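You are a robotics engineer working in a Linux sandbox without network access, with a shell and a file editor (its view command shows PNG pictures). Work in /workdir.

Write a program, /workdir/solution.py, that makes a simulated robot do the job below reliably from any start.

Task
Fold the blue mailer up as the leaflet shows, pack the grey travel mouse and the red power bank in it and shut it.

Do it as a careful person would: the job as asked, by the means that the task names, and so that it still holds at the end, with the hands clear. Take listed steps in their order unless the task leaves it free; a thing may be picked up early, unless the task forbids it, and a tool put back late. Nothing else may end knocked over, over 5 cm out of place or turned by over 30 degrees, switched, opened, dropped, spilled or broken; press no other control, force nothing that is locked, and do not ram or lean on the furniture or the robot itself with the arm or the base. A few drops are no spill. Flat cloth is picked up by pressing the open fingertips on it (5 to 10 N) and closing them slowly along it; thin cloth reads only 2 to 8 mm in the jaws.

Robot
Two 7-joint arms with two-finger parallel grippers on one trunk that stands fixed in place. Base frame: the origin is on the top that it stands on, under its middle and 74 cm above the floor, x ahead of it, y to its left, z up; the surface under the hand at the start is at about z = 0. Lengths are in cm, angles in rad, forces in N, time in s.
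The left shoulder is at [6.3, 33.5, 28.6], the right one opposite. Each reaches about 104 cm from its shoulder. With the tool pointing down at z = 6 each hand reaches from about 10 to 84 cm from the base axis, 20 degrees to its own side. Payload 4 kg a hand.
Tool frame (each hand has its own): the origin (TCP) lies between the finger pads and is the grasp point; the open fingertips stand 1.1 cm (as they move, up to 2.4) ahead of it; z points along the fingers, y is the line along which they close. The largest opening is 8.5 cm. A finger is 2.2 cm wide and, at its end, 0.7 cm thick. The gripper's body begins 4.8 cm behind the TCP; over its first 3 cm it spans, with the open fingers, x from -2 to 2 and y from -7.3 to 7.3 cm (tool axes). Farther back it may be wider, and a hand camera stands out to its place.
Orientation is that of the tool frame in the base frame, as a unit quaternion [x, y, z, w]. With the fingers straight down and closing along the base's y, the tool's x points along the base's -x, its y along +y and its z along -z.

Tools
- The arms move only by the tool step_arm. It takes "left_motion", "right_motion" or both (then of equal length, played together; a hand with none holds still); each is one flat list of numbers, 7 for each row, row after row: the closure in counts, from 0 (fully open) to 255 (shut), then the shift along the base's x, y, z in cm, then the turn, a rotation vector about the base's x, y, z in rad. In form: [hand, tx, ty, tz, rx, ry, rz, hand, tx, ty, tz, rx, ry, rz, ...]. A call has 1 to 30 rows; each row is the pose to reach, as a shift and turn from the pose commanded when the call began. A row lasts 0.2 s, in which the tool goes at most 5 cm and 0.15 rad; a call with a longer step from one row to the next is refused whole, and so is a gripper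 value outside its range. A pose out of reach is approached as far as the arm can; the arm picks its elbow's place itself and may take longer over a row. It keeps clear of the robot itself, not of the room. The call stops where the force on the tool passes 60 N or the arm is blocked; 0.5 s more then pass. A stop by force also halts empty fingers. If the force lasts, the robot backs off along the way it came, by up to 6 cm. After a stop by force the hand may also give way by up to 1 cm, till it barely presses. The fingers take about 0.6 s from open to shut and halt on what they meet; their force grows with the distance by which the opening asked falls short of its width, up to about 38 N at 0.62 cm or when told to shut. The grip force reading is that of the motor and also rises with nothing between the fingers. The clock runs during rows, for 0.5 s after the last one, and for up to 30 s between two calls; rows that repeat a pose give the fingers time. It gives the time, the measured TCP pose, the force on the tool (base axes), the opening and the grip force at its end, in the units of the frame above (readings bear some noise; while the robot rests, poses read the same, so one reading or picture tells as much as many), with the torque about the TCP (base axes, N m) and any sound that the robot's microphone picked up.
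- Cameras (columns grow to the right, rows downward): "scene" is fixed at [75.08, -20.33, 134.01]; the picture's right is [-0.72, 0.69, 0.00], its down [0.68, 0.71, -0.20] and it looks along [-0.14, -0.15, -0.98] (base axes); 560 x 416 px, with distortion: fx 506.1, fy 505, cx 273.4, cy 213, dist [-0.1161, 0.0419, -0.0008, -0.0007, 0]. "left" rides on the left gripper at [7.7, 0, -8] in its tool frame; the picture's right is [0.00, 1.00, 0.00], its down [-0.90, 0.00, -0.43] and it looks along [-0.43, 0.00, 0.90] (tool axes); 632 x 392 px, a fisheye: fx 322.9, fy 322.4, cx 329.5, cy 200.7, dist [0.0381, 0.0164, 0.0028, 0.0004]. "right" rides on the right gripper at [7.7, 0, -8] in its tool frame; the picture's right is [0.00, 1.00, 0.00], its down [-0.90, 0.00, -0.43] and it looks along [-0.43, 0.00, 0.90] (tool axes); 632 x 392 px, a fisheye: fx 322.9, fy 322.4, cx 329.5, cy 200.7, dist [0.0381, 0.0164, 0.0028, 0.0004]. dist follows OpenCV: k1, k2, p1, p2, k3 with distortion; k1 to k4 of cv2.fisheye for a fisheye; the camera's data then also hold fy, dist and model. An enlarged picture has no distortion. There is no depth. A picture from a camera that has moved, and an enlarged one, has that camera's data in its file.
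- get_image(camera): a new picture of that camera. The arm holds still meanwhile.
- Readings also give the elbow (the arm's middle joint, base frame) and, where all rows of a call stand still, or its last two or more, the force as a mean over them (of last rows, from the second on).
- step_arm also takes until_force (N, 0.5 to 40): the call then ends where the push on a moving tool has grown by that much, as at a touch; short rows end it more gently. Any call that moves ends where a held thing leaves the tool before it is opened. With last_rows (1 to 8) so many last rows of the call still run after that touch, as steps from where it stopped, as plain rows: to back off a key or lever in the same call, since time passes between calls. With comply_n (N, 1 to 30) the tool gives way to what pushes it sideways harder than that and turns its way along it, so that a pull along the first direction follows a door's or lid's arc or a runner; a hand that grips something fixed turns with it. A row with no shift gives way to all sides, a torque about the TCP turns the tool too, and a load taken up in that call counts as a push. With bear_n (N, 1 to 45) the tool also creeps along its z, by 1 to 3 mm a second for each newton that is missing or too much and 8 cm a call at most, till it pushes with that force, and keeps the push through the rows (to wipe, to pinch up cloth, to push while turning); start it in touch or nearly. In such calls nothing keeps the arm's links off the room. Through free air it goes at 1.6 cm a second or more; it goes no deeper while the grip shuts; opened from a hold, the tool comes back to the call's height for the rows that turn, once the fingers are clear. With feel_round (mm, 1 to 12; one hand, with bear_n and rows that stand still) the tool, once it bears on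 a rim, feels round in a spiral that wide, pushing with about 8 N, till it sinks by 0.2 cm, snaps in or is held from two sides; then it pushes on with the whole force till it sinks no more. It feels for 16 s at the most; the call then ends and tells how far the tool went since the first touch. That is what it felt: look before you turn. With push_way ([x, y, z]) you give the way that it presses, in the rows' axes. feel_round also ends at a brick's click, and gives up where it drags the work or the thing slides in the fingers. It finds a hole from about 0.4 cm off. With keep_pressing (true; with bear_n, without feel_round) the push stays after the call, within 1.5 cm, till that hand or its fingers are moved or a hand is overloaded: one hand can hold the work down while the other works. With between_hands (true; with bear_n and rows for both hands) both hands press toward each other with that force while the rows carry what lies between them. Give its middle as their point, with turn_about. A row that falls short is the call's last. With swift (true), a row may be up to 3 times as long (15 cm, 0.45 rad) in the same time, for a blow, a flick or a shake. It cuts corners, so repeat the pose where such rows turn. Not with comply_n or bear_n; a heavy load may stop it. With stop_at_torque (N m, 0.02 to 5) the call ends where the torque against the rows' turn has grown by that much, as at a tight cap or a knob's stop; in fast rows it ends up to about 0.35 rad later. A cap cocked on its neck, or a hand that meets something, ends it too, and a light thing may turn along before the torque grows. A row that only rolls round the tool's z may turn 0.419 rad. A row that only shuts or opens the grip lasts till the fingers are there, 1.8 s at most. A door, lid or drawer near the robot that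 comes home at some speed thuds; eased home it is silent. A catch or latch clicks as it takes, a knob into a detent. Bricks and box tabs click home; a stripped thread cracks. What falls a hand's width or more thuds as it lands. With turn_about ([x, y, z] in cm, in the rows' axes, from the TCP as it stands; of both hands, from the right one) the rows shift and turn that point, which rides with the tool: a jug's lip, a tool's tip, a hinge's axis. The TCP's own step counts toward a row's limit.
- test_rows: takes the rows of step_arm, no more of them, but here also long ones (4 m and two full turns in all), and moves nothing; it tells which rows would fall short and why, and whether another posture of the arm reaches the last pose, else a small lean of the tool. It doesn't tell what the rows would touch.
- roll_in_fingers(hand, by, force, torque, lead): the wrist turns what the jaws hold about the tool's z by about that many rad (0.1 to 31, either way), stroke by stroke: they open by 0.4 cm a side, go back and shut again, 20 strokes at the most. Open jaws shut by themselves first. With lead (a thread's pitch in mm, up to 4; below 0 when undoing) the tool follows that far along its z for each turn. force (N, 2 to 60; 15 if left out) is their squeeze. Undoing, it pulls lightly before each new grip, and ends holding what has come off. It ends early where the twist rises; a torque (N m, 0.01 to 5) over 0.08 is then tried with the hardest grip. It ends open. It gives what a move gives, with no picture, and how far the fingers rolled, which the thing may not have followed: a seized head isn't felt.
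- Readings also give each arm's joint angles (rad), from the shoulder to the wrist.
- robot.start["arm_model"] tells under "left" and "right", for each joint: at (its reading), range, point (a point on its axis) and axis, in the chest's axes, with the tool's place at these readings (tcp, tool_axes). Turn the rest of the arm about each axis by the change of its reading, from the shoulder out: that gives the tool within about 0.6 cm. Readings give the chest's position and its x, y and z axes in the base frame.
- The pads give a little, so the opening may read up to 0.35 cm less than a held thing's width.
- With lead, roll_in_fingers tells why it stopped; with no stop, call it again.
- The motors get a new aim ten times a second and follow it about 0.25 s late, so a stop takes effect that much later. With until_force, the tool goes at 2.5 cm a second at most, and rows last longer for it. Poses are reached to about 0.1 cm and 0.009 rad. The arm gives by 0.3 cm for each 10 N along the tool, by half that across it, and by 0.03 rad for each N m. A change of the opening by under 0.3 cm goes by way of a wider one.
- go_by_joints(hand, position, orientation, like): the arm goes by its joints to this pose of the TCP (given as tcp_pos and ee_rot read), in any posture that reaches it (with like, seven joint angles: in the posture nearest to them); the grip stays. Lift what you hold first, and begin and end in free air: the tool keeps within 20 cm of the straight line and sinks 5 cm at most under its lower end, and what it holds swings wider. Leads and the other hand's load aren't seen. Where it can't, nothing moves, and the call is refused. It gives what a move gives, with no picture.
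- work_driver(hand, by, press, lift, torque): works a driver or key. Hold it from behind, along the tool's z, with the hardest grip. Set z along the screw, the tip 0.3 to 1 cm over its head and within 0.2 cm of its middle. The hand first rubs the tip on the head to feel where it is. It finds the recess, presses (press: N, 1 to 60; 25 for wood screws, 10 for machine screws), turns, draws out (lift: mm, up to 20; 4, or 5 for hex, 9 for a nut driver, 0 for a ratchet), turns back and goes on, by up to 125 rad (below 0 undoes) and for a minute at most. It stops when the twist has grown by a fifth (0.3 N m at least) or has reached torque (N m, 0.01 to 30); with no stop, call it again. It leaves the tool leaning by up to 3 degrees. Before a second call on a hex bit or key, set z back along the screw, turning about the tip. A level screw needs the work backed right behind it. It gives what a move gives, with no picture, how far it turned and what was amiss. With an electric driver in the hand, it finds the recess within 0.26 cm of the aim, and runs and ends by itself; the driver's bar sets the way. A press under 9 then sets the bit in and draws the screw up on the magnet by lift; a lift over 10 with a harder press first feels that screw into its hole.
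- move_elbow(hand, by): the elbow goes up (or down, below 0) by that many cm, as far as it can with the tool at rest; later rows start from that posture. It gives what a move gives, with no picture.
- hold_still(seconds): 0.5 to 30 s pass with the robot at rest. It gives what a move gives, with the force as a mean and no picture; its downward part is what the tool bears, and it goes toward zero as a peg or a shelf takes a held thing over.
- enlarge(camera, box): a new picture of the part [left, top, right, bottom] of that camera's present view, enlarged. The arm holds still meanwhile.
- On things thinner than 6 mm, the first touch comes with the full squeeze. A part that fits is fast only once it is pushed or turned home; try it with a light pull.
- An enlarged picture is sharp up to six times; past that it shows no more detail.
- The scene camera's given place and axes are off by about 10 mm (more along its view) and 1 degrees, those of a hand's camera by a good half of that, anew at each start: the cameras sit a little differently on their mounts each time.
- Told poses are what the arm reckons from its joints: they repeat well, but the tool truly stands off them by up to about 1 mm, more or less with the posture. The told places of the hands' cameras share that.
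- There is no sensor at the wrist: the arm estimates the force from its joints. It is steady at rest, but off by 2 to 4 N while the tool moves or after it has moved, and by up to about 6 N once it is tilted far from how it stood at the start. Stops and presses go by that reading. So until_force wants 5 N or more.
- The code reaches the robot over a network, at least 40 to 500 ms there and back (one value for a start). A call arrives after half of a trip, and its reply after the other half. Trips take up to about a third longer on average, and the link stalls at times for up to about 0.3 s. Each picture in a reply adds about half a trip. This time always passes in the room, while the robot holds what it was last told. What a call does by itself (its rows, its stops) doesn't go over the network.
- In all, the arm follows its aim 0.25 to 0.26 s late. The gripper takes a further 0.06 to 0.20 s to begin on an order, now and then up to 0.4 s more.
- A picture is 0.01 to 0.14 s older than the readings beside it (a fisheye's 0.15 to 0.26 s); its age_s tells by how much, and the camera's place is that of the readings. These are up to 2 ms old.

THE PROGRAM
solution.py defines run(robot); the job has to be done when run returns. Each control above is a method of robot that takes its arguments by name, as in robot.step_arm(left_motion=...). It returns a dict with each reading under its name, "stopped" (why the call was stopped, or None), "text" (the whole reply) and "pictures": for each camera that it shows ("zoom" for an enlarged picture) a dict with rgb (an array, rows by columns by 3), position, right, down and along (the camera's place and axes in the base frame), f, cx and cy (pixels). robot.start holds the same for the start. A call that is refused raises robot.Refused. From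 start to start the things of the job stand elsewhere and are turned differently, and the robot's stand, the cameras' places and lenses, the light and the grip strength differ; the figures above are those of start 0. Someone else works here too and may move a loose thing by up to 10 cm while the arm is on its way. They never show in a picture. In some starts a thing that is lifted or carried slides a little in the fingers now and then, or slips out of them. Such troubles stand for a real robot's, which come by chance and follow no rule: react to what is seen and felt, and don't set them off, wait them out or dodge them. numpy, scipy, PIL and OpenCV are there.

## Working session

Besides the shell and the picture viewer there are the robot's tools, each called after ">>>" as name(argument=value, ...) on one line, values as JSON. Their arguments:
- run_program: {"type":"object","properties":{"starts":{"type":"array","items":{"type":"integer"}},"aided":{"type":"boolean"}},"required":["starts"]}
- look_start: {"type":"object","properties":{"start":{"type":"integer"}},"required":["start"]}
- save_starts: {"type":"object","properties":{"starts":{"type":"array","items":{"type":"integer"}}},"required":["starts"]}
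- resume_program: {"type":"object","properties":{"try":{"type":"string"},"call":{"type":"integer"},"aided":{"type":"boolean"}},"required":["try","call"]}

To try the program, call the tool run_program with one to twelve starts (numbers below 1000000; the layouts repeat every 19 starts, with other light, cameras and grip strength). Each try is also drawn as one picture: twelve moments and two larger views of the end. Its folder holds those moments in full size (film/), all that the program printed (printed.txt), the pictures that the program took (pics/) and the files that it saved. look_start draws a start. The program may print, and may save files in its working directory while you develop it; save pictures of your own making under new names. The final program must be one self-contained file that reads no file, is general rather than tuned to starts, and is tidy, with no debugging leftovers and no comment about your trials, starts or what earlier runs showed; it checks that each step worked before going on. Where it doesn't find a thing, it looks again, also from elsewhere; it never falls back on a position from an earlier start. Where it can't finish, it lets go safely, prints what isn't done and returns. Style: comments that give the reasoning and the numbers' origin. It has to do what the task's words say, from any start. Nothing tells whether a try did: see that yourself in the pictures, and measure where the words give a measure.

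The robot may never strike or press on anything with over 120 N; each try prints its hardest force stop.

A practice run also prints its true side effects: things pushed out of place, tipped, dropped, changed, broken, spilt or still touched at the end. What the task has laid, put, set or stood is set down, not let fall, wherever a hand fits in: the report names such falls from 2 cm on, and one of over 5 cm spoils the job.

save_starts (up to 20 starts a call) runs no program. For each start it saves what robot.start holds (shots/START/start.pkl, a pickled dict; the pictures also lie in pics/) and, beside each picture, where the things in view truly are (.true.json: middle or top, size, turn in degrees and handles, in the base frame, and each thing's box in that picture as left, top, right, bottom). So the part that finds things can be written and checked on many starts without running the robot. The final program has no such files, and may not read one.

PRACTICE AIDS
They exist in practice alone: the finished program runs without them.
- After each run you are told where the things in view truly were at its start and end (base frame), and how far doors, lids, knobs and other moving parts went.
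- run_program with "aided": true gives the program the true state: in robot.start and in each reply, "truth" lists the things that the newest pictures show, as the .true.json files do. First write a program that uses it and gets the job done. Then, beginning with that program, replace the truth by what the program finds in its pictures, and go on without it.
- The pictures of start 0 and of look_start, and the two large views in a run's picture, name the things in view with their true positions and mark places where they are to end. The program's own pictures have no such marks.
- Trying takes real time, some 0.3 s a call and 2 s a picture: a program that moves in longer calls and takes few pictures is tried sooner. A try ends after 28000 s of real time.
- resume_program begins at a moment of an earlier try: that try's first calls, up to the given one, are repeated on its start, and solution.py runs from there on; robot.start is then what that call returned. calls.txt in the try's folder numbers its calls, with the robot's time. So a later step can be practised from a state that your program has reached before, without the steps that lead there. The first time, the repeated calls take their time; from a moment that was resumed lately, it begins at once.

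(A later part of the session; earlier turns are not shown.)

```bash
cd /workdir; cat src/h_job.py dev/hook.py
```

```text
# ------------------------------------------------------------------------------- the job

class Job(Packer):
    """Does whichever step the mailer, as last seen, needs next."""

    TRIES, TROUBLES = 4, 7   # of any one step, and in all

    def next_step(self):
        """The first step that is still to do, as (what it is, method, arguments); None at the end."""
        fold = self.fold
        if self.table is None:
            return 'finding the mailer', self.survey, ()
        if fold['wall', -1] < 45:
            if not self.at_edge():
                return "sliding the mailer to the table's edge", self.slide_to_edge, ()
            return 'folding the front wall', self.fold_front, ()
        if fold['wall', 1] < 45:
            return 'folding the back wall', self.fold_back, ()
        if fold['lid'] < 25 and not self.lies_at(*self.work_place):
            return 'turning the mailer to the arms', self.turn_to_arms, ()
        open_ends = [s for s in (-1, 1) if s not in self.latched]
        for s in open_ends:
            if min(fold['ear', s, 1], fold['ear', s, -1]) < 62:
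                return f'folding the ears at the {HAND[s]} hand', self.fold_ears, (s,)
        for s in open_ends[::-1]:
            if fold['outer', s] < 27:
                return f'raising the outer wall at the {HAND[s]} hand', self.raise_flap, (s,)
        for s in open_ends:
            return f'rolling the inner wall at the {HAND[s]} hand', self.roll_wall, (s,)
        if fold['lid'] > 80:
            return None
        unpacked = [thing for thing in (self.mouse, self.bank) if not thing.packed]
        if fold['lid'] > 25 and not unpacked:
            return 'shutting the lid', self.shut_lid, ()
        if fold['tuck'] < 30:
            return 'creasing the tuck flap', self.crease_tuck, ()
        for s in ENDS:
            if fold['wing', s] < 80:
                return f'creasing the lid wing at the {HAND[s]} hand', self.crease_wing, (s,)
        for thing in unpacked:
            return f'packing the {thing.name}', self.pack, (thing,)
        return 'shutting the lid', self.shut_lid, ()

    def let_go(self):
        """Open the fingers a little and draw each hand back the way it points."""
        hands = self.hands
        for s in ENDS:
            hands.aim[s] = hands.measured(s)
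            pose = hands.pose(s)
            if pose[0][2] < 21:
                gap = min(FULL, hands.opening(s) + 2) if pose[2] < hands.opening(s) - 0.1 else pose[2]
                try:
                    self.move({s: [backed(pose, 0, gap), backed(pose, 8, gap), raised(backed(pose, 12, gap), 4)]},
                              step=2)
                except Trouble as trouble:
                    print(f'The {HAND[s]} hand could not back off: {trouble}.')

    def do(self):
        tries, troubles, lost = {}, 0, False
        while True:
            what, step, arguments = ('seeing the mailer', self.look, ()) if lost else self.next_step() or (None,) * 3
            if what is None:
                print('The mailer is folded, packed and shut.')
                return
            tries[what] = tries.get(what, 0) + 1
            if troubles > self.TROUBLES or tries[what] > self.TRIES * (2 if lost or step == self.pack else 1):
                print(f'Not done: {what}, and the steps after it.')
                return
            try:
                step(*arguments)
                lost = False
            except Trouble as trouble:
                print(f'Trouble while {what}: {trouble}.')
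                self.let_go()
                troubles, lost = troubles + 1, self.table is not None


def run(robot):
    Job(robot).do()


# ================= practice only =================
import pickle, base64, time
TRUE = {('wall', -1): 'front wall', ('wall', 1): 'back wall', 'lid': 'lid', 'tuck': 'tuck flap'}
for _s, _n in ((-1, 'left'), (1, 'right')):
    TRUE.update({('ear', _s, -1): _n + ' front ear', ('ear', _s, 1): _n + ' back ear', ('outer', _s): _n + ' outer wall', ('top', _s): _n + ' wall top', ('inner', _s): _n + ' inner wall', ('wing', _s): _n + ' lid wing'})
AB = {k: ''.join(w[0] for w in n.split()) for k, n in TRUE.items()}
class D: calls = 0; t0 = time.time(); n = 0; T = {}; fold = {}; shown = {}; looks = 0; snaps = 0; job = None; elbow = 0; pics = []
def log(*a):
    with open('log.txt', 'a') as f: print(*a, file=f)
ff = lambda v, n=1: ','.join(('%.' + str(n) + 'f') % x for x in v)
class Spy:
    def __init__(s, robot): s._r = robot; s.start = robot.start; s.Refused = robot.Refused; note(robot.start)
    def __getattr__(s, k):
        def call(**kw):
            D.calls += 1
            if D.calls > 450 or time.time() - D.t0 > LIMIT * 60: raise SystemExit
            D.n += 1; r = getattr(s._r, k)(**kw); note(r)
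            if k in ('get_image', 'enlarge'): D.pics.append(D.n)
            else:
                for line in r['text'].split('\n'):
                    if line.strip() and not line.startswith(('time_s', 'left_', 'right_', 'chest', 'left joints allow', 'right joints allow', 'stops so far', 'truth', 'truly')): log('    >>', line[:170])
                e = (r['right_elbow'][0] + r['right_elbow'][1]) / 2 ** .5; D.elbow = min(D.elbow, e)
            return r
        return call
def note(r):
    if 'truth' not in r: return
    now = {t['name'].replace('blue mailer ', ''): t for t in r['truth']}
    D.fresh = now; D.T.update(now)
    for k, n in TRUE.items():
        if n in now: D.fold[k] = now[n]['now']
def true_box():
    m = D.T.get('blue mailer')
    if not m: return None
    return Frame(m['centre'], m['yaw'])
def snap(hands, label):
    m = D.T.get('blue mailer')
    if not m: return
    fr = placed(D.fold); F = hands.frame; Rm = F.axes.T @ rot(Z, m['yaw']); tm = F.inward(m['centre']) - Z * .15
    if m['tilt'] > 0:
        src = [(0, 0, .15)]; dst = [m['centre']]
        for k in (('wall', 1), ('wall', -1), ('outer', 1), ('outer', -1)):
            if TRUE[k] in D.fresh: src.append((*PANELS[k][1], .15)); dst.append(D.fresh[TRUE[k]]['pivot'])
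        src = np.array(src, float); dst = F.inward(dst)
        if len(src) >= 3 and np.linalg.matrix_rank(src - src.mean(0), 0.1) == 2:
            Rm = Rotation.align_vectors(dst - dst.mean(0), src - src.mean(0))[0].as_matrix(); tm = dst.mean(0) - Rm @ src.mean(0)
    k = 11; im = np.full((300, 1320, 3), 255, np.uint8)
    views = [(lambda p: np.c_[260 + k * p[:, 0], 275 - k * p[:, 2]], 0, 520), (lambda p: np.c_[200 + k * p[:, 1], 275 - k * p[:, 2]], 520, 950), (lambda p: np.c_[185 + 7 * p[:, 0], 190 - 7 * p[:, 1]], 950, 1320)]
    for f, u0, u1 in views:
        v = np.full((300, u1 - u0, 3), 255, np.uint8)
        if u0 < 900: cv2.line(v, (0, 275), (600, 275), (150, 150, 150))
        poly = lambda q, col, hull=False: cv2.polylines(v, [cv2.convexHull((f(q) * 16).astype(np.int32)) if hull else (f(q) * 16).astype(np.int32)], True, col, 1, cv2.LINE_AA, 4)
        for s, col in ((1, (0, 150, 0)), (-1, (0, 0, 220))):
            p, R = hands.measured(s)
            for box in hand_boxes(min(8.5, hands.opening(s))): poly(F.inward(box @ R.T + p), col, True)
        for name, (_, _, _, pts) in PANELS.items():
            R, t = fr[name]; poly((np.c_[pts, np.full(len(pts), .15)] @ R.T + t) @ Rm.T + tm, (200, 80, 0))
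        for n in ('grey travel mouse', 'red power bank'):
            if n in D.T:
                t = D.T[n]; c = np.array([(a, b, c) for a in (-.5, .5) for b in (-.5, .5) for c in (-.5, .5)]) * t['size']
                poly(F.inward(c @ rot(Z, t['yaw']).T + t['centre']), (0, 0, 0), True)
        im[:, u0:u1] = v; im[:, u0] = 0
    cv2.putText(im, label, (5, 15), 0, .5, (0, 0, 0)); im[-1] = 0
    cv2.imwrite('snap_%03d.png' % D.n, im)
def hand_boxes(gap):
    a = tip_ahead(gap); h = gap / 2; out = []
    def prism(pts, x0, x1): out.append(np.array([(x, y, z) for x in (x0, x1) for y, z in pts]))
    rect = lambda y0, y1, z0, z1: [(y0, z0), (y1, z0), (y1, z1), (y0, z1)]
    k = 6.1 + 1.2 * min(1, gap / 8.5); kz = -6.2 - 3 * gap / 8.5
    for s in (1, -1):
        prism(rect(s * h, s * (h + .7), a, a - 3.7), -1.1, 1.1); prism(rect(s * h, s * (h + 1.3), a - .7, a - 5), -1.0, 1.0)
        prism([(s * (h + .5), a - 4.2), (s * (h + 3.2), a - 4.3), (s * k, kz), (s * 3, -8.5)], -1.4, 1.4)
    prism([(-1.5, -4.8), (1.5, -4.8), (4.2, -8), (-4.2, -8)], -2, 2); prism(rect(-3.7, 3.7, -9.8, -35), -3.7, 3.7)
    prism(rect(-1.7, 1.7, -8.2, -12.3), -5.4, -3.3); prism(rect(-2, 2, -8.3, -12), 6, 9.6); prism(rect(-4, 4, -13.6, -16.5), 3.5, 7.7)
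    return out
import sys
_move = Hands.move
def move(self, ways, *a, **k):
    f = sys._getframe(1); label = '%s:%d' % (f.f_code.co_name, f.f_lineno - f.f_code.co_firstlineno)
    try: return _move(self, ways, *a, **k)
    finally:
        ch = {n: x for n, x in D.fold.items() if abs(x - D.shown.get(n, 0)) > 2.5}; D.shown.update(ch)
        txt = ' '.join('%s=%.0f' % (AB[n], x) for n, x in ch.items()); m = D.T.get('blue mailer')
        if m:
            o = self.frame.inward(m['centre']); dy = wrapped(m['yaw'] - self.frame.yaw)
            if np.abs(o - Z * .2).max() > .25 or abs(dy) > 1.5 or m['tilt']: txt += ' M%s y%+.0f t%s' % (ff(o), dy, m['tilt'])
        sw = lambda s: math.degrees(Arm.swivel(self.arms[s].forward(self.joints(s))[2]))
        log('  %d %s %s' % (D.n, label, txt), *['|%s %s F%s g%.1f s%.0f r%.0f' % (HAND[s][0].upper(), ff(self.pose(s, True)[0]), ff(self.force(s), 0), self.opening(s), sw(s), self.arms[s].room(self.joints(s))) for s in ways])
        snap(self, '%d %s' % (D.n, label))
Hands.move = move
_fit = Outline.fit
def fit(self, *a, **k):
    r = _fit(self, *a, **k); D.tally = r[1]
    if k.get('calibrate'): log('  calib', r[1].tolist())
    return r
Outline.fit = fit
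_read = Eyes.read_mailer
def read_mailer(self, views, box, fold, *a):
    t = time.time(); got = _read(self, views, box, fold, *a); tb = true_box()
    pickle.dump(dict(views=[(v.camera, {k: x for k, x in v.picture.items() if k != 'rgb'}, v.mount, cv2.imencode('.png', v.picture['rgb'])[1]) for v in views], balls=self.hands.balls(), fixes=self.fixes, box=(box.origin, box.yaw), fold=dict(fold), args=a,
                     true=(D.T.get('blue mailer'), dict(D.fold)), things={n: D.T.get(n) for n in ('grey travel mouse', 'red power bank')}), open('look_%03d.pkl' % D.n, 'wb'))
    txt = 'LOOK %d %s %.1fs' % (D.n, D.tally.tolist(), time.time() - t)
    if got and tb:
        txt += ' err %s y%.1f ' % (ff(tb.inward(got[0].origin)[:2], 2), wrapped(got[0].yaw - tb.yaw)) + ' '.join('%s %.0f/%.0f' % (AB[n], got[1][n], D.fold[n]) for n in CREASES if n in D.fold and abs(got[1][n] - D.fold[n]) > 4)
    elif got: txt += ' ' + ' '.join('%s=%.0f' % (AB[n], x) for n, x in got[1].items() if abs(x) > 4)
    else: txt += ' NOT SEEN'
    log(txt)
    if TRUST and tb:
        if got and np.linalg.norm(got[0].origin - tb.origin) < .25 and abs(wrapped(got[0].yaw - tb.yaw)) < 1: tb = got[0]
        return tb, {**fold, **D.fold}
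    return got
Eyes.read_mailer = read_mailer
_find = Thing.find
def find(self, views, table, middle, reach):
    pickle.dump([(v.camera, {k: x for k, x in v.picture.items() if k != 'rgb'}, v.eye, v.axes, cv2.imencode('.png', v.picture['rgb'])[1], cv2.imencode('.png', v.open.astype(np.uint8))[1]) for v in views], open('find_%03d.pkl' % D.n, 'wb'))
    t = time.time(); got = _find(self, views, table, middle, reach); T = D.T.get(self.name)
    log('FIND %d %s %.1fs' % (D.n, self.name, time.time() - t), got and '%s y%.0f' % (ff(got.origin[:2]), got.yaw), T and 'true %s y%.0f t%s' % (ff(T['centre']), T['yaw'] + 90 * ('bank' in self.name), T['tilt']))
    return got
Thing.find = find
_next = Job.next_step
def next_step(self):
    n = _next(self); h = self.hands
    if self.box is not None:
        tb = true_box()
        if tb and not D.looks: log('survey err', ff(tb.inward(self.box.origin)[:2], 2), '%.1f' % wrapped(self.box.yaw - tb.yaw), 'edge', self.table and (ff(self.table.origin), round(self.table.yaw, 1)), {c: ff(x, 2) for c, x in self.eyes.fixes.items()})
        D.looks += 1
    log('STEP call %d t%.0f elbow %.0f: %s' % (D.n, h.now['time_s'], D.elbow, n and n[0])); D.elbow = 0
    keep = {k: v for k, v in self.__dict__.items() if k not in ('hands', 'eyes', 'move', 'mouse', 'bank')}
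    enc = lambda v: ('F', v.origin, v.yaw) if isinstance(v, Frame) else v
    pickle.dump(dict(n=D.n, job={k: enc(v) for k, v in keep.items()}, things=[(t.packed, [p and (p.origin, p.yaw) for p in (t.place, t.first_place)]) for t in (self.mouse, self.bank)], aim=h.aim, gap=h.gap, fixes=self.eyes.fixes, now={k: v for k, v in h.now.items() if k not in ('pictures', 'truth', 'text')}, model={k: D.first[k] for k in ('arm_model', 'chest position')},
                     scene={k: v for k, v in D.first['pictures']['scene'].items() if k != 'rgb'}, size=D.first['pictures']['scene']['rgb'].shape, fold=D.fold), open('mark_%03d.pkl' % D.n, 'wb'))
    if n and STOP and STOP in n[0]: raise SystemExit
    return n
Job.next_step = next_step; Job.TRIES, Job.TROUBLES = 2, 1
def run(robot):
    spy = Spy(robot); D.first = robot.start
    if STATE:
        d = pickle.loads(base64.b64decode(STATE)); D.n = d['n']; D.fold = {**d['fold'], **D.fold}; D.looks = 1
        D.first = spy.start = {**d['now'], **d['model'], 'text': '', 'pictures': {'scene': {**d['scene'], 'rgb': np.full(d['size'], 128, np.uint8)}}}
    job = Job(spy)
    if STATE:
        job.__dict__.update({k: Frame(v[1], v[2]) if isinstance(v, tuple) and v[:1] == ('F',) else v for k, v in d['job'].items()})
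        job.hands.aim, job.hands.gap, job.eyes.fixes = d['aim'], d['gap'], d['fixes']; job.place(job.box)
        for t, (packed, ps) in zip((job.mouse, job.bank), d.get('things', [])): t.packed = packed; t.place, t.first_place = [p and Frame(*p) for p in ps]
        if job.clearing is None: job.clearing = Frame((55.2, -37.3), 103).outward((0, 6.5, 0))
        job.look()
    try: job.do()
    except SystemExit: print('stopped for practice')
```

```bash
cd /workdir; sed -n 170,225p src/f_fold.py; cat src/g_pack.py; grep -n "out of reach" -B1 -A1 runs/056*/log.txt | head -40
```

```text
            self.move({s: [pushing(name, asked, x, y, axes)]}, step=0.5)
            short = WALL_OVERBEND - felt()
            if short < 1.5 or np.linalg.norm(self.hands.force(s)) > 28:
                break
            asked += min(1.5 * short, 8)

    # ---- step 2 of the leaflet: the long walls

    def overhang(self):
        """How far the point at which a finger gets under the front wall is beyond the table."""
        return -self.table.inward(self.box.outward((5, -11, 0)))[1]

    def at_edge(self):
        """Whether the front wall can be got at: over the edge, and within the left arm's reach."""
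        return (self.overhang() > 2.2 and self.table.inward(self.box.origin)[0] > -64
                and -3 < wrapped(self.box.yaw - self.table.yaw) < 15)

    def slide_to_edge(self):
        """No finger gets under flat card, so its front wall is pushed out over the table's edge.

        A fingertip stands behind each side flap, next to the back ear: the two steer the blank.
        """
        start = self.box
        heading = np.clip(wrapped(start.yaw - self.table.yaw), 2, 10)
        x, y, _ = self.table.inward(start.origin)
        end = self.on_table(max(x, -61), min(y, -3.5 - (rot(Z, heading) @ vec(5, -11, 0))[1]), heading)
        # Leaning toward the left arm's side, so that both reach; the tips' low edges skim the table.
        touch = {1: (vec(17.0, 6.25, 1.1 * sin(30) - 0.08), leaning(30, X, -X), 0),
                 -1: (vec(-15.9, 7.1, 0.7 * sin(15) - 0.08), leaning(15, X, -Y), 0)}
        behind = {s: (pose[0] + vec(s * 0.5, 0.9, 0), pose[1], 0) for s, pose in touch.items()}
        self.move({s: [raised(behind[s], 10), raised(behind[s], 1.5)] for s in ENDS})
        self.move({s: [behind[s]] for s in ENDS}, step=0.5)
        count = math.ceil((np.linalg.norm(end.origin - start.origin) + 0.3 * abs(wrapped(end.yaw - start.yaw))) / 0.8)
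        ways = {s: [touch[s]] for s in ENDS}
        for t in np.arange(1, count + 1) / count:
            there = Frame(start.origin + t * (end.origin - start.origin), start.yaw + t * wrapped(end.yaw - start.yaw))
            for s, (tip, axes, _) in touch.items():
                ways[s].append((start.inward(there.outward(tip)), start.axes.T @ there.axes @ axes, 0))
        self.move(ways, step=1.5)
        self.place(end)
        self.move({s: [raised(behind[s], 1), raised(behind[s], 10)] for s in ENDS})
        self.look()

    def fold_front(self):
        """The right hand holds the floor down; the left comes up under the front wall."""
        wall = ('wall', -1)
        hold = (vec(3, 3.5, -0.1), leaning(30, Y, -Y), FULL)
        low, high = (pointing(-vec(0.67, -0.74 * sin(deg), 0.74 * cos(deg)), -X) for deg in (42, 30))
        self.move({-1: [raised(hold, 4)], 1: [(vec(7, -17, 13), high, 0)]})
        self.move({-1: [hold]}, step=0.5)
        self.move({1: [(vec(5, -16, -3), low, 0)]})
        self.move({1: [(vec(5, y, z), low, 0) for y, z in ((-11.3, -2.9), (-11, 0), (-10.3, 1.5), (-9, 2.8), (-7, 3.8))]
                   + [pushing(wall, angle, 5, -10.6, high) for angle in (100, 120, 140)]}, step=0.7)
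        self.overbend(1, wall, 5, -10.6, high)
        self.move({1: [pushing(wall, angle, 5, -10.6, high) for angle in range(140, 59, -20)]
                   + [(vec(5, -13, 4), low, 0)]}, step=1.5)
# ------------------------------------------------------------------------------- packing

def redness(view):
    red, green, blue = view.rgb.transpose(2, 0, 1)
    return np.clip(((red + 5) / (np.maximum(green, blue) + 5) - 1.35) * 3, 0, 1)


def greyness(view):
    """Against the beige table, grey plastic is a sixth bluer and about 0.7 times as bright."""
    red, green, blue = cv2.GaussianBlur(view.rgb, (0, 0), 0.7).transpose(2, 0, 1)
    tint, light = (blue + 3) / (red + 3), green / view.table_light
    cues = [(tint - 1.04) * 18, (1.5 - tint) * 6, (light - 0.25) * 8, (0.97 - light) * 8,
            (0.17 - np.abs((green + 3) / (red + 3) - 1.05)) * 15]
    return np.clip(np.min(cues, axis=0), 0, 1)


class Thing:
    """A thing to pack. In its own frame, x runs across it and y along it."""

    def __init__(self, name, size, roundness, colour, slot):
        self.name, self.size, self.roundness, self.colour, self.slot = name, size, roundness, colour, slot
        self.place = self.first_place = None
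        self.packed = False

    def rim(self, grown=0.0, scale=1.0):
        """Its outline from above, a superellipse."""
        round_trip = np.radians(np.arange(0, 360, 7.5))
        circle = np.c_[np.cos(round_trip), np.sin(round_trip)]
        return np.sign(circle) * np.abs(circle) ** self.roundness * (vec(*self.size[:2]) / 2 * scale + grown)

    def hull(self):
        """Points round its body; the rounder it is, the more it narrows toward the top."""
        layers = ((0.15, 1), (0.5, 1), (0.8, 1 - 0.4 * self.roundness ** 2), (1, 1 - self.roundness ** 2))
        return np.vstack([np.c_[self.rim(0, scale), np.full(48, self.size[2] * height)] for height, scale in layers])

    def find(self, views, table, middle, reach):
        """Its place within `reach` cm of a point, or None: a patch of its colour, size and shape."""
        cell, maps = 0.4, [self.colour(view) * view.open for view in views]
        steps = np.arange(-reach - 8, reach + 8, cell)
        grid = np.stack(np.meshgrid(middle[0] + steps, middle[1] + steps, [0.6 * self.size[2]]), -1)[:, :, 0]
        flat = [(sample(image, view.project(grid)), sample(view.open, view.project(grid)))
                for image, view in zip(maps, views)]
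        # Pictures on the upright leaflet seem to lie far back on the table; there a patch counts less.
        near = np.interp(table.inward(grid)[..., 1], (0, 2, 46, 62), (0, 1, 1, 0))
        near *= np.hypot(*np.meshgrid(steps, steps)) < reach
        best = (0.3, None)
        for yaw in range(0, 180, 15):
            inner, outer = np.zeros((2, 41, 41), np.float32)
            for mask, grown in ((inner, 0), (outer, 1.6)):
                corners = self.rim(grown) @ rot(Z, yaw)[:2, :2].T / cell + 20
                cv2.fillPoly(mask, [np.round(corners * 8).astype(np.int32)], 1, shift=3)
            inner, ring = inner / inner.sum(), (outer - inner) / (outer - inner).sum()
            # Filled inside and empty all round, as a mean over the views that show the spot.
            shown = sum(cv2.filter2D(clear, -1, inner) for _, clear in flat)
            score = sum(cv2.filter2D(image, -1, inner - ring) for image, _ in flat) / np.maximum(shown, 1) * near
            if score.max() > best[0]:
                best = (score.max(), np.r_[grid[np.unravel_index(score.argmax(), score.shape)][:2], yaw])
        if best[1] is None:
            return None
        hull = self.hull()

        def cover(state):
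            points, total = Frame(state[:2], state[2]).outward(hull), 0.0
            for image, view in zip(maps, views):
                mask = np.zeros(image.shape, np.uint8)
                pixels = np.clip(view.project(points), -2000, 2000)
                cv2.fillConvexPoly(mask, cv2.convexHull(np.round(pixels * 8).astype(np.int32)), 1, shift=3)
                total += float((image[mask > 0] - 0.35 * view.open[mask > 0]).sum())
            return total

        state = climb(cover, best[1], vec(0.4, 0.4, 8), 4)[0]
        return Frame(state[:2], state[2])


# In the box the hand leans to the front, clear of the tuck flap that hangs over it. Its knuckles
# (7.3 cm a side) keep it within 2.4 cm of the middle, so the mouse is then pushed aside.
# Things are carried low, so that one that slips out has no height to fall from.
PACK_LEAN, GRIP_HEIGHT, CARRY_HEIGHT = 25, 0.7, 2.0
PACKER = -1     # leaning like that, only the right arm reaches into the box
ASIDE_PLACE = (-54, 11.5, -38)      # for the box, where it stands in the way of a thing


class Packer(Folder):
    def __init__(self, robot):
        super().__init__(robot)
        self.mouse = Thing('grey travel mouse', (5.4, 9.4, 2.2), 0.8, greyness, -2.3)
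        self.bank = Thing('red power bank', (4.2, 6.6, 1.8), 0.2, redness, 2.4)
        self.clearing = None

    def lead(self, way, **options):
        self.move({PACKER: way}, **options)

    # ---- finding

    def survey(self):
        views = super().survey()
        # Where the flat blank lay, the table is known to be free.
        self.clearing = self.box.outward((0, 6.5, 0))
        for thing in (self.mouse, self.bank):
            thing.place = thing.first_place = thing.find(views, self.table, self.clearing, 48)

    def locate(self, thing):
        """Look for a thing where it was last seen, then all over the table, then from above."""
        eyes, last = self.eyes, self.clearing if thing.place is None else thing.place.origin
        place = (thing.find(eyes.all_views(last, 20), self.table, last, 14)
                 or thing.find([eyes.take(camera) for camera in eyes.fixes], self.table, self.clearing, 48))
        for along in (-18, 6):
            if place is None:
                above = self.box.inward(self.clearing + self.table.axes @ vec(along, 8, 33))
                self.reach_over((above, leaning(0, X, -Y), FULL), 0)
                place = thing.find([eyes.take(HAND[PACKER]), eyes.take('scene')], self.table, self.clearing, 48)
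        if place is None:
            raise Trouble(f'the {thing.name} is not to be seen')
        thing.place, thing.first_place = place, thing.first_place or place

    def still_there(self, thing):
        """Look again from close by. False if the thing has been moved since the way was planned."""
        before = thing.place
        views = [self.eyes.close_up(before.origin, 20), self.eyes.take(HAND[PACKER])]
        place = thing.find(views, self.table, before.origin, 14)
        if place is None:
            raise Trouble(f'the {thing.name} is no longer to be seen')
        turned = wrapped(place.yaw - before.yaw, 180)
        thing.place = Frame(place.origin, before.yaw + turned)
        return np.linalg.norm(place.origin - before.origin) < 2 and abs(turned) < 20

    def in_box(self, thing):
        x, y, _ = self.box.inward(thing.place.origin)
        return abs(x) < 7.5 and abs(y) < 4

    # ---- planning

    def box_points(self):
        """Points all over the box and its upright lid, in the base frame."""
        walls = [(x, y, z) for x in range(-10, 11, 2) for y in (-6, 6) for z in (2, 6)]
        lid = [(x, 6, z) for x in range(-8, 9, 4) for z in (10, 14)]
        state = np.r_[self.box.origin[:2], self.box.yaw, [self.fold[name] for name in CREASES]]
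        return np.vstack([self.eyes.outline.points(state)[0][::2], self.box.outward(walls + lid)])

    def rate(self, way):
        """How good a way is (below 0: not to be taken), and the elbow's swivel to start it with."""
        arm, box, best = self.hands.arms[PACKER], self.box_points(), (-99, 0)
        poses = way[:1] + [(a[0] + (b[0] - a[0]) * t, Rotation.from_rotvec(turn_between(a[1], b[1]) * t).as_matrix()
                            @ a[1], b[2]) for a, b in zip(way, way[1:]) for t in (1 / 3, 2 / 3, 1)]
        # Farther back than the things lay, the leaflet may stand; it leans back by 0.3 cm a cm.
        back = 3 + max(self.table.inward(thing.first_place.origin)[1]
                       for thing in (self.mouse, self.bank) if thing.first_place)
        for swivel in (0, 25):
            angles, room, clear, beyond = arm.posture(*self.hands.tcp(way[0]), swivel), 25, 4, 0
            for pose in poses:
                angles = None if angles is None else arm.solve(*self.hands.tcp(pose), swivel, angles)
                if angles is None:
                    break
                balls = arm.balls(angles, pose[2])
                low = balls[balls[:, 2] < 22]
                room, clear = min(room, arm.room(angles)), min(clear, distance(balls, box))
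                beyond = np.max(self.table.inward(low[:, :3])[:, 1] + low[:, 3] - 0.3 * low[:, 2] - back, initial=beyond)
            else:
                score = min(room - 4, 4 * (clear - 1))
                best = max(best, (score if score < 0 else 40 + score + room / 3 - 3 * beyond - swivel / 10, swivel))
        return best

    def fetching(self, thing, quarter, lean, roll):
        """The way from above a thing, low round the box's end, to where it is lifted over the wall.

        `quarter` picks the side of the thing that the camera is on; `roll` the way round the hand turns.
        """
        heading = thing.place.yaw - self.box.yaw + 90 * quarter
        camera, width = rot(Z, heading) @ -Y, thing.size[quarter % 2]
        middle, axes = self.box.inward(thing.place.origin), leaning(lean, camera, camera)
        tip = middle + Z * (GRIP_HEIGHT + 0.7 * abs(sin(lean))) + 0.5 * axes[:, 2] * (1, 1, 0)
        # Asked for 0.8 cm less than the width, the fingers squeeze with their full force.
        wide, tight = min(FULL, width + 2.4), width - 0.8
        way = [(tip + 9 * Z, axes, wide), (tip, axes, wide), (tip + CARRY_HEIGHT * Z, axes, tight)]
        stops = [vec(-21, max(13, middle[1] - 5), 0)] if middle[1] > 6 and middle[0] > -21 else []
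        stops += [vec(-22, 3, 0)] if middle[1] > 3 else []
        stops += [vec(-21, -5.5, 0)]
        turn = wrapped(-heading) + 360 * roll
        for stop, share in zip(stops, np.linspace(0, 1, len(stops) + 1)[1:]):
            camera = rot(Z, heading + share * turn) @ -Y
            way.append((stop + Z * (tip[2] + CARRY_HEIGHT), leaning(lean, camera, camera), tight))
        return way

    def plan_fetch(self, thing):
        """The best grasp, as the swivel and the arguments of `fetching`; None if there is none."""
        plans = []
        # The mouse is too long to be gripped by its ends.
        for quarter in range(0, 4, 1 if thing.size[1] < FULL - 1.5 else 2):
            heading = wrapped(thing.place.yaw - self.box.yaw + 90 * quarter)
            for lean in (PACK_LEAN, 12, 0, -12, 40, -25):
                for roll in (0, int(np.sign(heading))) if abs(heading) > 100 else (0,):
                    score, swivel = self.rate(self.fetching(thing, quarter, lean, roll))
                    # Better are a lean that needn't change in the box, and a grip on the long sides.
                    if score > 0:
                        plans.append((score - abs(PACK_LEAN - lean) / 3 - 4 * (quarter % 2), swivel, quarter, lean, roll))
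        return max(plans)[1:] if plans else None

    # ---- moving

    def reach_over(self, pose, swivel):
        """Go to a pose beside the box, at a height of 30 cm if the lid is near the way."""
        tip, axes, _ = self.hands.pose(PACKER)
        line = np.vstack([np.linspace(tip, pose[0], 12) + Z * up for up in (0, 10)])
        if distance(np.c_[self.box.outward(line), np.full(24, 10)], self.box_points()) > 0:
            self.lead([(tip, axes, pose[2])])
            self.hands.travel(PACKER, pose, swivel)
        else:
            self.lead([(vec(*tip[:2], 30), axes, pose[2])])
            self.hands.travel(PACKER, (vec(*pose[0][:2], 27), pose[1], pose[2]), swivel)
            self.lead([pose])

    def draw_out(self, thing, goal):
        """Other gear stands too close to the mouse for the jaws: a fingertip laid on its far slope
        slides it out onto the free table, as one moves a mouse."""
        def way():
            start, end = self.box.inward(thing.place.origin), self.box.inward(goal)
            toward = unit(end - start)
            axes = leaning(40, toward, -toward)
            # The fingertips' low edge goes 1 cm beyond its middle and 0.1 cm into its back.
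            touch = start - toward + Z * (thing.size[2] - 0.1) + 1.1 * axes[:, 0]
            drawn = touch + end - start
            return [(touch + 5 * toward + 11 * Z, axes, 0), (touch + 1.5 * Z, axes, 0), (touch, axes, 0),
                    (drawn, axes, 0), (drawn + 9 * Z, axes, 0)]

        score, swivel = self.rate(way())
        while score < 0:
            if np.linalg.norm(goal - thing.place.origin) < 7:
                raise Trouble(f'there is no room to slide the {thing.name} out')
            goal = goal + 2 * unit(thing.place.origin - goal)
            score, swivel = self.rate(way())
        self.reach_over(way()[0], swivel)
        if self.still_there(thing):
            _, over, touch, drawn, clear = way()
            self.lead([over])
            self.lead([touch], step=0.4)
            self.lead([drawn], step=1)
            self.lead([clear])
            thing.place = Frame(goal, thing.place.yaw)

    def check_hold(self, thing, tight):
        if not 0.25 < self.hands.opening(PACKER) - tight < 1.3:
            raise Trouble(f'the {thing.name} is not in the fingers')

    def put_in(self, thing, quarter, lean, roll):
        over, down, lifted, *round_box = self.fetching(thing, quarter, lean, roll)
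        axes, tight = leaning(PACK_LEAN, -Y, -Y), lifted[2]
        self.lead([over, raised(down, 3)])
        self.lead([down, backed(down, 0, tight), backed(down, 0, tight)], step=1.5)
        self.check_hold(thing, tight)
        # Leaning otherwise than it was picked up with, the thing hangs aslant by this much.
        droop = thing.size[1 - quarter % 2] / 2 * abs(sin(PACK_LEAN - lean))
        seat, high = vec(thing.slot, 0.3, CARD + down[0][2]), WALL_TOP + down[0][2] + droop + 1.2
        try:
            self.lead([lifted] + round_box, carrying=True)
            self.check_hold(thing, tight)
            # It crosses the end wall at the front, ahead of the lid's wing.
            self.lead([(vec(-17, -5.5, high), axes, tight), (vec(thing.slot, -5.5, high), axes, tight),
                       (vec(thing.slot, 0, high), axes, tight), (seat + Z * (droop + 1), axes, tight)],
                      step=2.5, carrying=True)
            self.check_hold(thing, tight)
        finally:
            thing.place = Frame(self.box.outward(self.hands.pose(PACKER, measured=True)[0]))
        # Its low end meets the floor first, and it swivels level between the pads.
        loose = tight + 1.6
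        self.lead([(seat, axes, tight)], step=0.4)
        self.lead([(seat, axes, loose), (seat, axes, loose), (seat + vec(0, -1, 3.5), axes, loose)], step=1.5)
        if thing is self.mouse:
            self.lead([(vec(2.6, -0.7, 4.5), axes, 0), (vec(2.6, 0.5, 1.2), axes, 0)], step=2)
            self.lead([(vec(-1.2, 0.5, 1.2), axes, 0), (vec(0, -0.7, 4.5), axes, 0)], step=1)
        gap = self.hands.gap[PACKER]
        self.lead([(vec(0, -3.5, 10), axes, gap), (vec(-12, -8, 18), axes, gap)])
        self.look()

    def pack(self, thing):
        """Do what the thing, as it is now seen, needs next."""
        self.locate(thing)
        outward = unit(self.clearing - thing.first_place.origin)
        if self.in_box(thing):
            thing.packed, self.work_place = True, WORK_PLACE
        elif thing is self.mouse and (thing.place.origin - thing.first_place.origin) @ outward < 6:
            self.draw_out(thing, thing.first_place.origin + 12 * outward)
        else:
            plan = self.plan_fetch(thing)
            if plan is None:
                self.work_place = ASIDE_PLACE
                raise Trouble(f'the hand does not get at the {thing.name}')
            self.reach_over(self.fetching(thing, *plan[1:])[0], plan[0])
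            if self.still_there(thing):
                self.put_in(thing, *plan[1:])
            else:
                self.lead([raised(self.hands.pose(PACKER), 12)])


runs/056_start2/log.txt-16-  18 fold_front:5  |R 3.1,3.4,3.9 F0,1,-1 g8.5 s-26 r35 |L 7.0,-17.1,13.0 F0,0,-1 g0.0 s41 r55
runs/056_start2/log.txt:17:    >> right hand out of reach, approached as far as the arm can: row 1
runs/056_start2/log.txt-18-  20 fold_front:6  |R 3.0,3.4,0.8 F2,5,19 g8.6 s-13 r34
--
runs/056_start2/log.txt-82-  92 pinch_front:6  |R -3.4,-7.5,3.0 F0,1,2 g0.3 s-33 r29
runs/056_start2/log.txt:83:    >> right hand out of reach, approached as far as the arm can: row 1
runs/056_start2/log.txt-84-  94 raise_flap:5 fw=58 low=3 M-0.1,0.0,1.6 y+0 t6 |R -3.9,-7.6,4.2 F0,1,-2 g0.3 s-13 r25
--
runs/056_start2/log.txt-94-  105 raise_flap:3  |R -26.0,0.0,1.1 F-0,2,-1 g0.0 s2 r31
runs/056_start2/log.txt:95:    >> left hand out of reach, approached as far as the arm can: row 12 (row 12: joint 4 at its end (1 is at the shoulder); short by 0.5 cm and 0.035 rad)
runs/056_start2/log.txt-96-  106 pinch_front:6  |L 9.7,-13.5,14.3 F-0,-0,0 g4.0 s69 r-0
--
runs/056_start2/log.txt-110-  122 turn_to_arms:3 fw=58 |L 3.5,-7.6,3.0 F-1,-0,1 g0.3 s16 r26
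runs/056_start2/log.txt:111:    >> left hand out of reach, approached as far as the arm can: row 7 (row 7: joint 4 at its end (1 is at the shoulder); short by 1.1 cm and 0.0 rad)
runs/056_start2/log.txt-112-  123 release_front:1  |L 8.2,-12.7,11.5 F-1,0,-0 g4.0 s40 r0
--
runs/056_start2/log.txt-116-  128 raise_flap:3  |R -25.9,0.0,1.0 F-0,0,0 g0.0 s0 r32
runs/056_start2/log.txt:117:    >> left hand out of reach, approached as far as the arm can: row 12 (row 12: joint 4 at its end (1 is at the shoulder); short by 0.8 cm and 0.052 rad)
runs/056_start2/log.txt-118-  129 pinch_front:6  |L 9.8,-13.7,14.1 F-1,-0,-2 g4.0 s37 r1
--
runs/056_start2/log.txt-124-  135 raise_flap:10  M-1.7,4.0,0.2 y+2 t0 |R -26.0,0.1,16.9 F1,1,-2 g0.0 s0 r19 |L 3.5,-7.6,3.0 F0,0,-0 g0.0 s11 r25
runs/056_start2/log.txt:125:    >> left hand out of reach, approached as far as the arm can: row 7 (row 7: joint 4 at its end (1 is at the shoulder); short by 1.1 cm and 0.0 rad)
runs/056_start2/log.txt-126-  136 release_front:1 fw=57 M-1.7,4.1,0.2 y+3 t0 |L 8.2,-12.6,11.5 F-0,0,-0 g4.0 s52 r-1
--
runs/056_start7/log.txt-16-  19 fold_front:5  |R 3.0,3.4,3.8 F1,-2,2 g8.5 s-24 r30 |L 7.0,-17.1,13.0 F-1,2,2 g0.0 s40 r65
runs/056_start7/log.txt:17:    >> right hand out of reach, approached as far as the arm can: row 1
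runs/056_start7/log.txt-18-  21 fold_front:6  |R 3.0,3.4,0.7 F5,2,23 g8.6 s-9 r29
```

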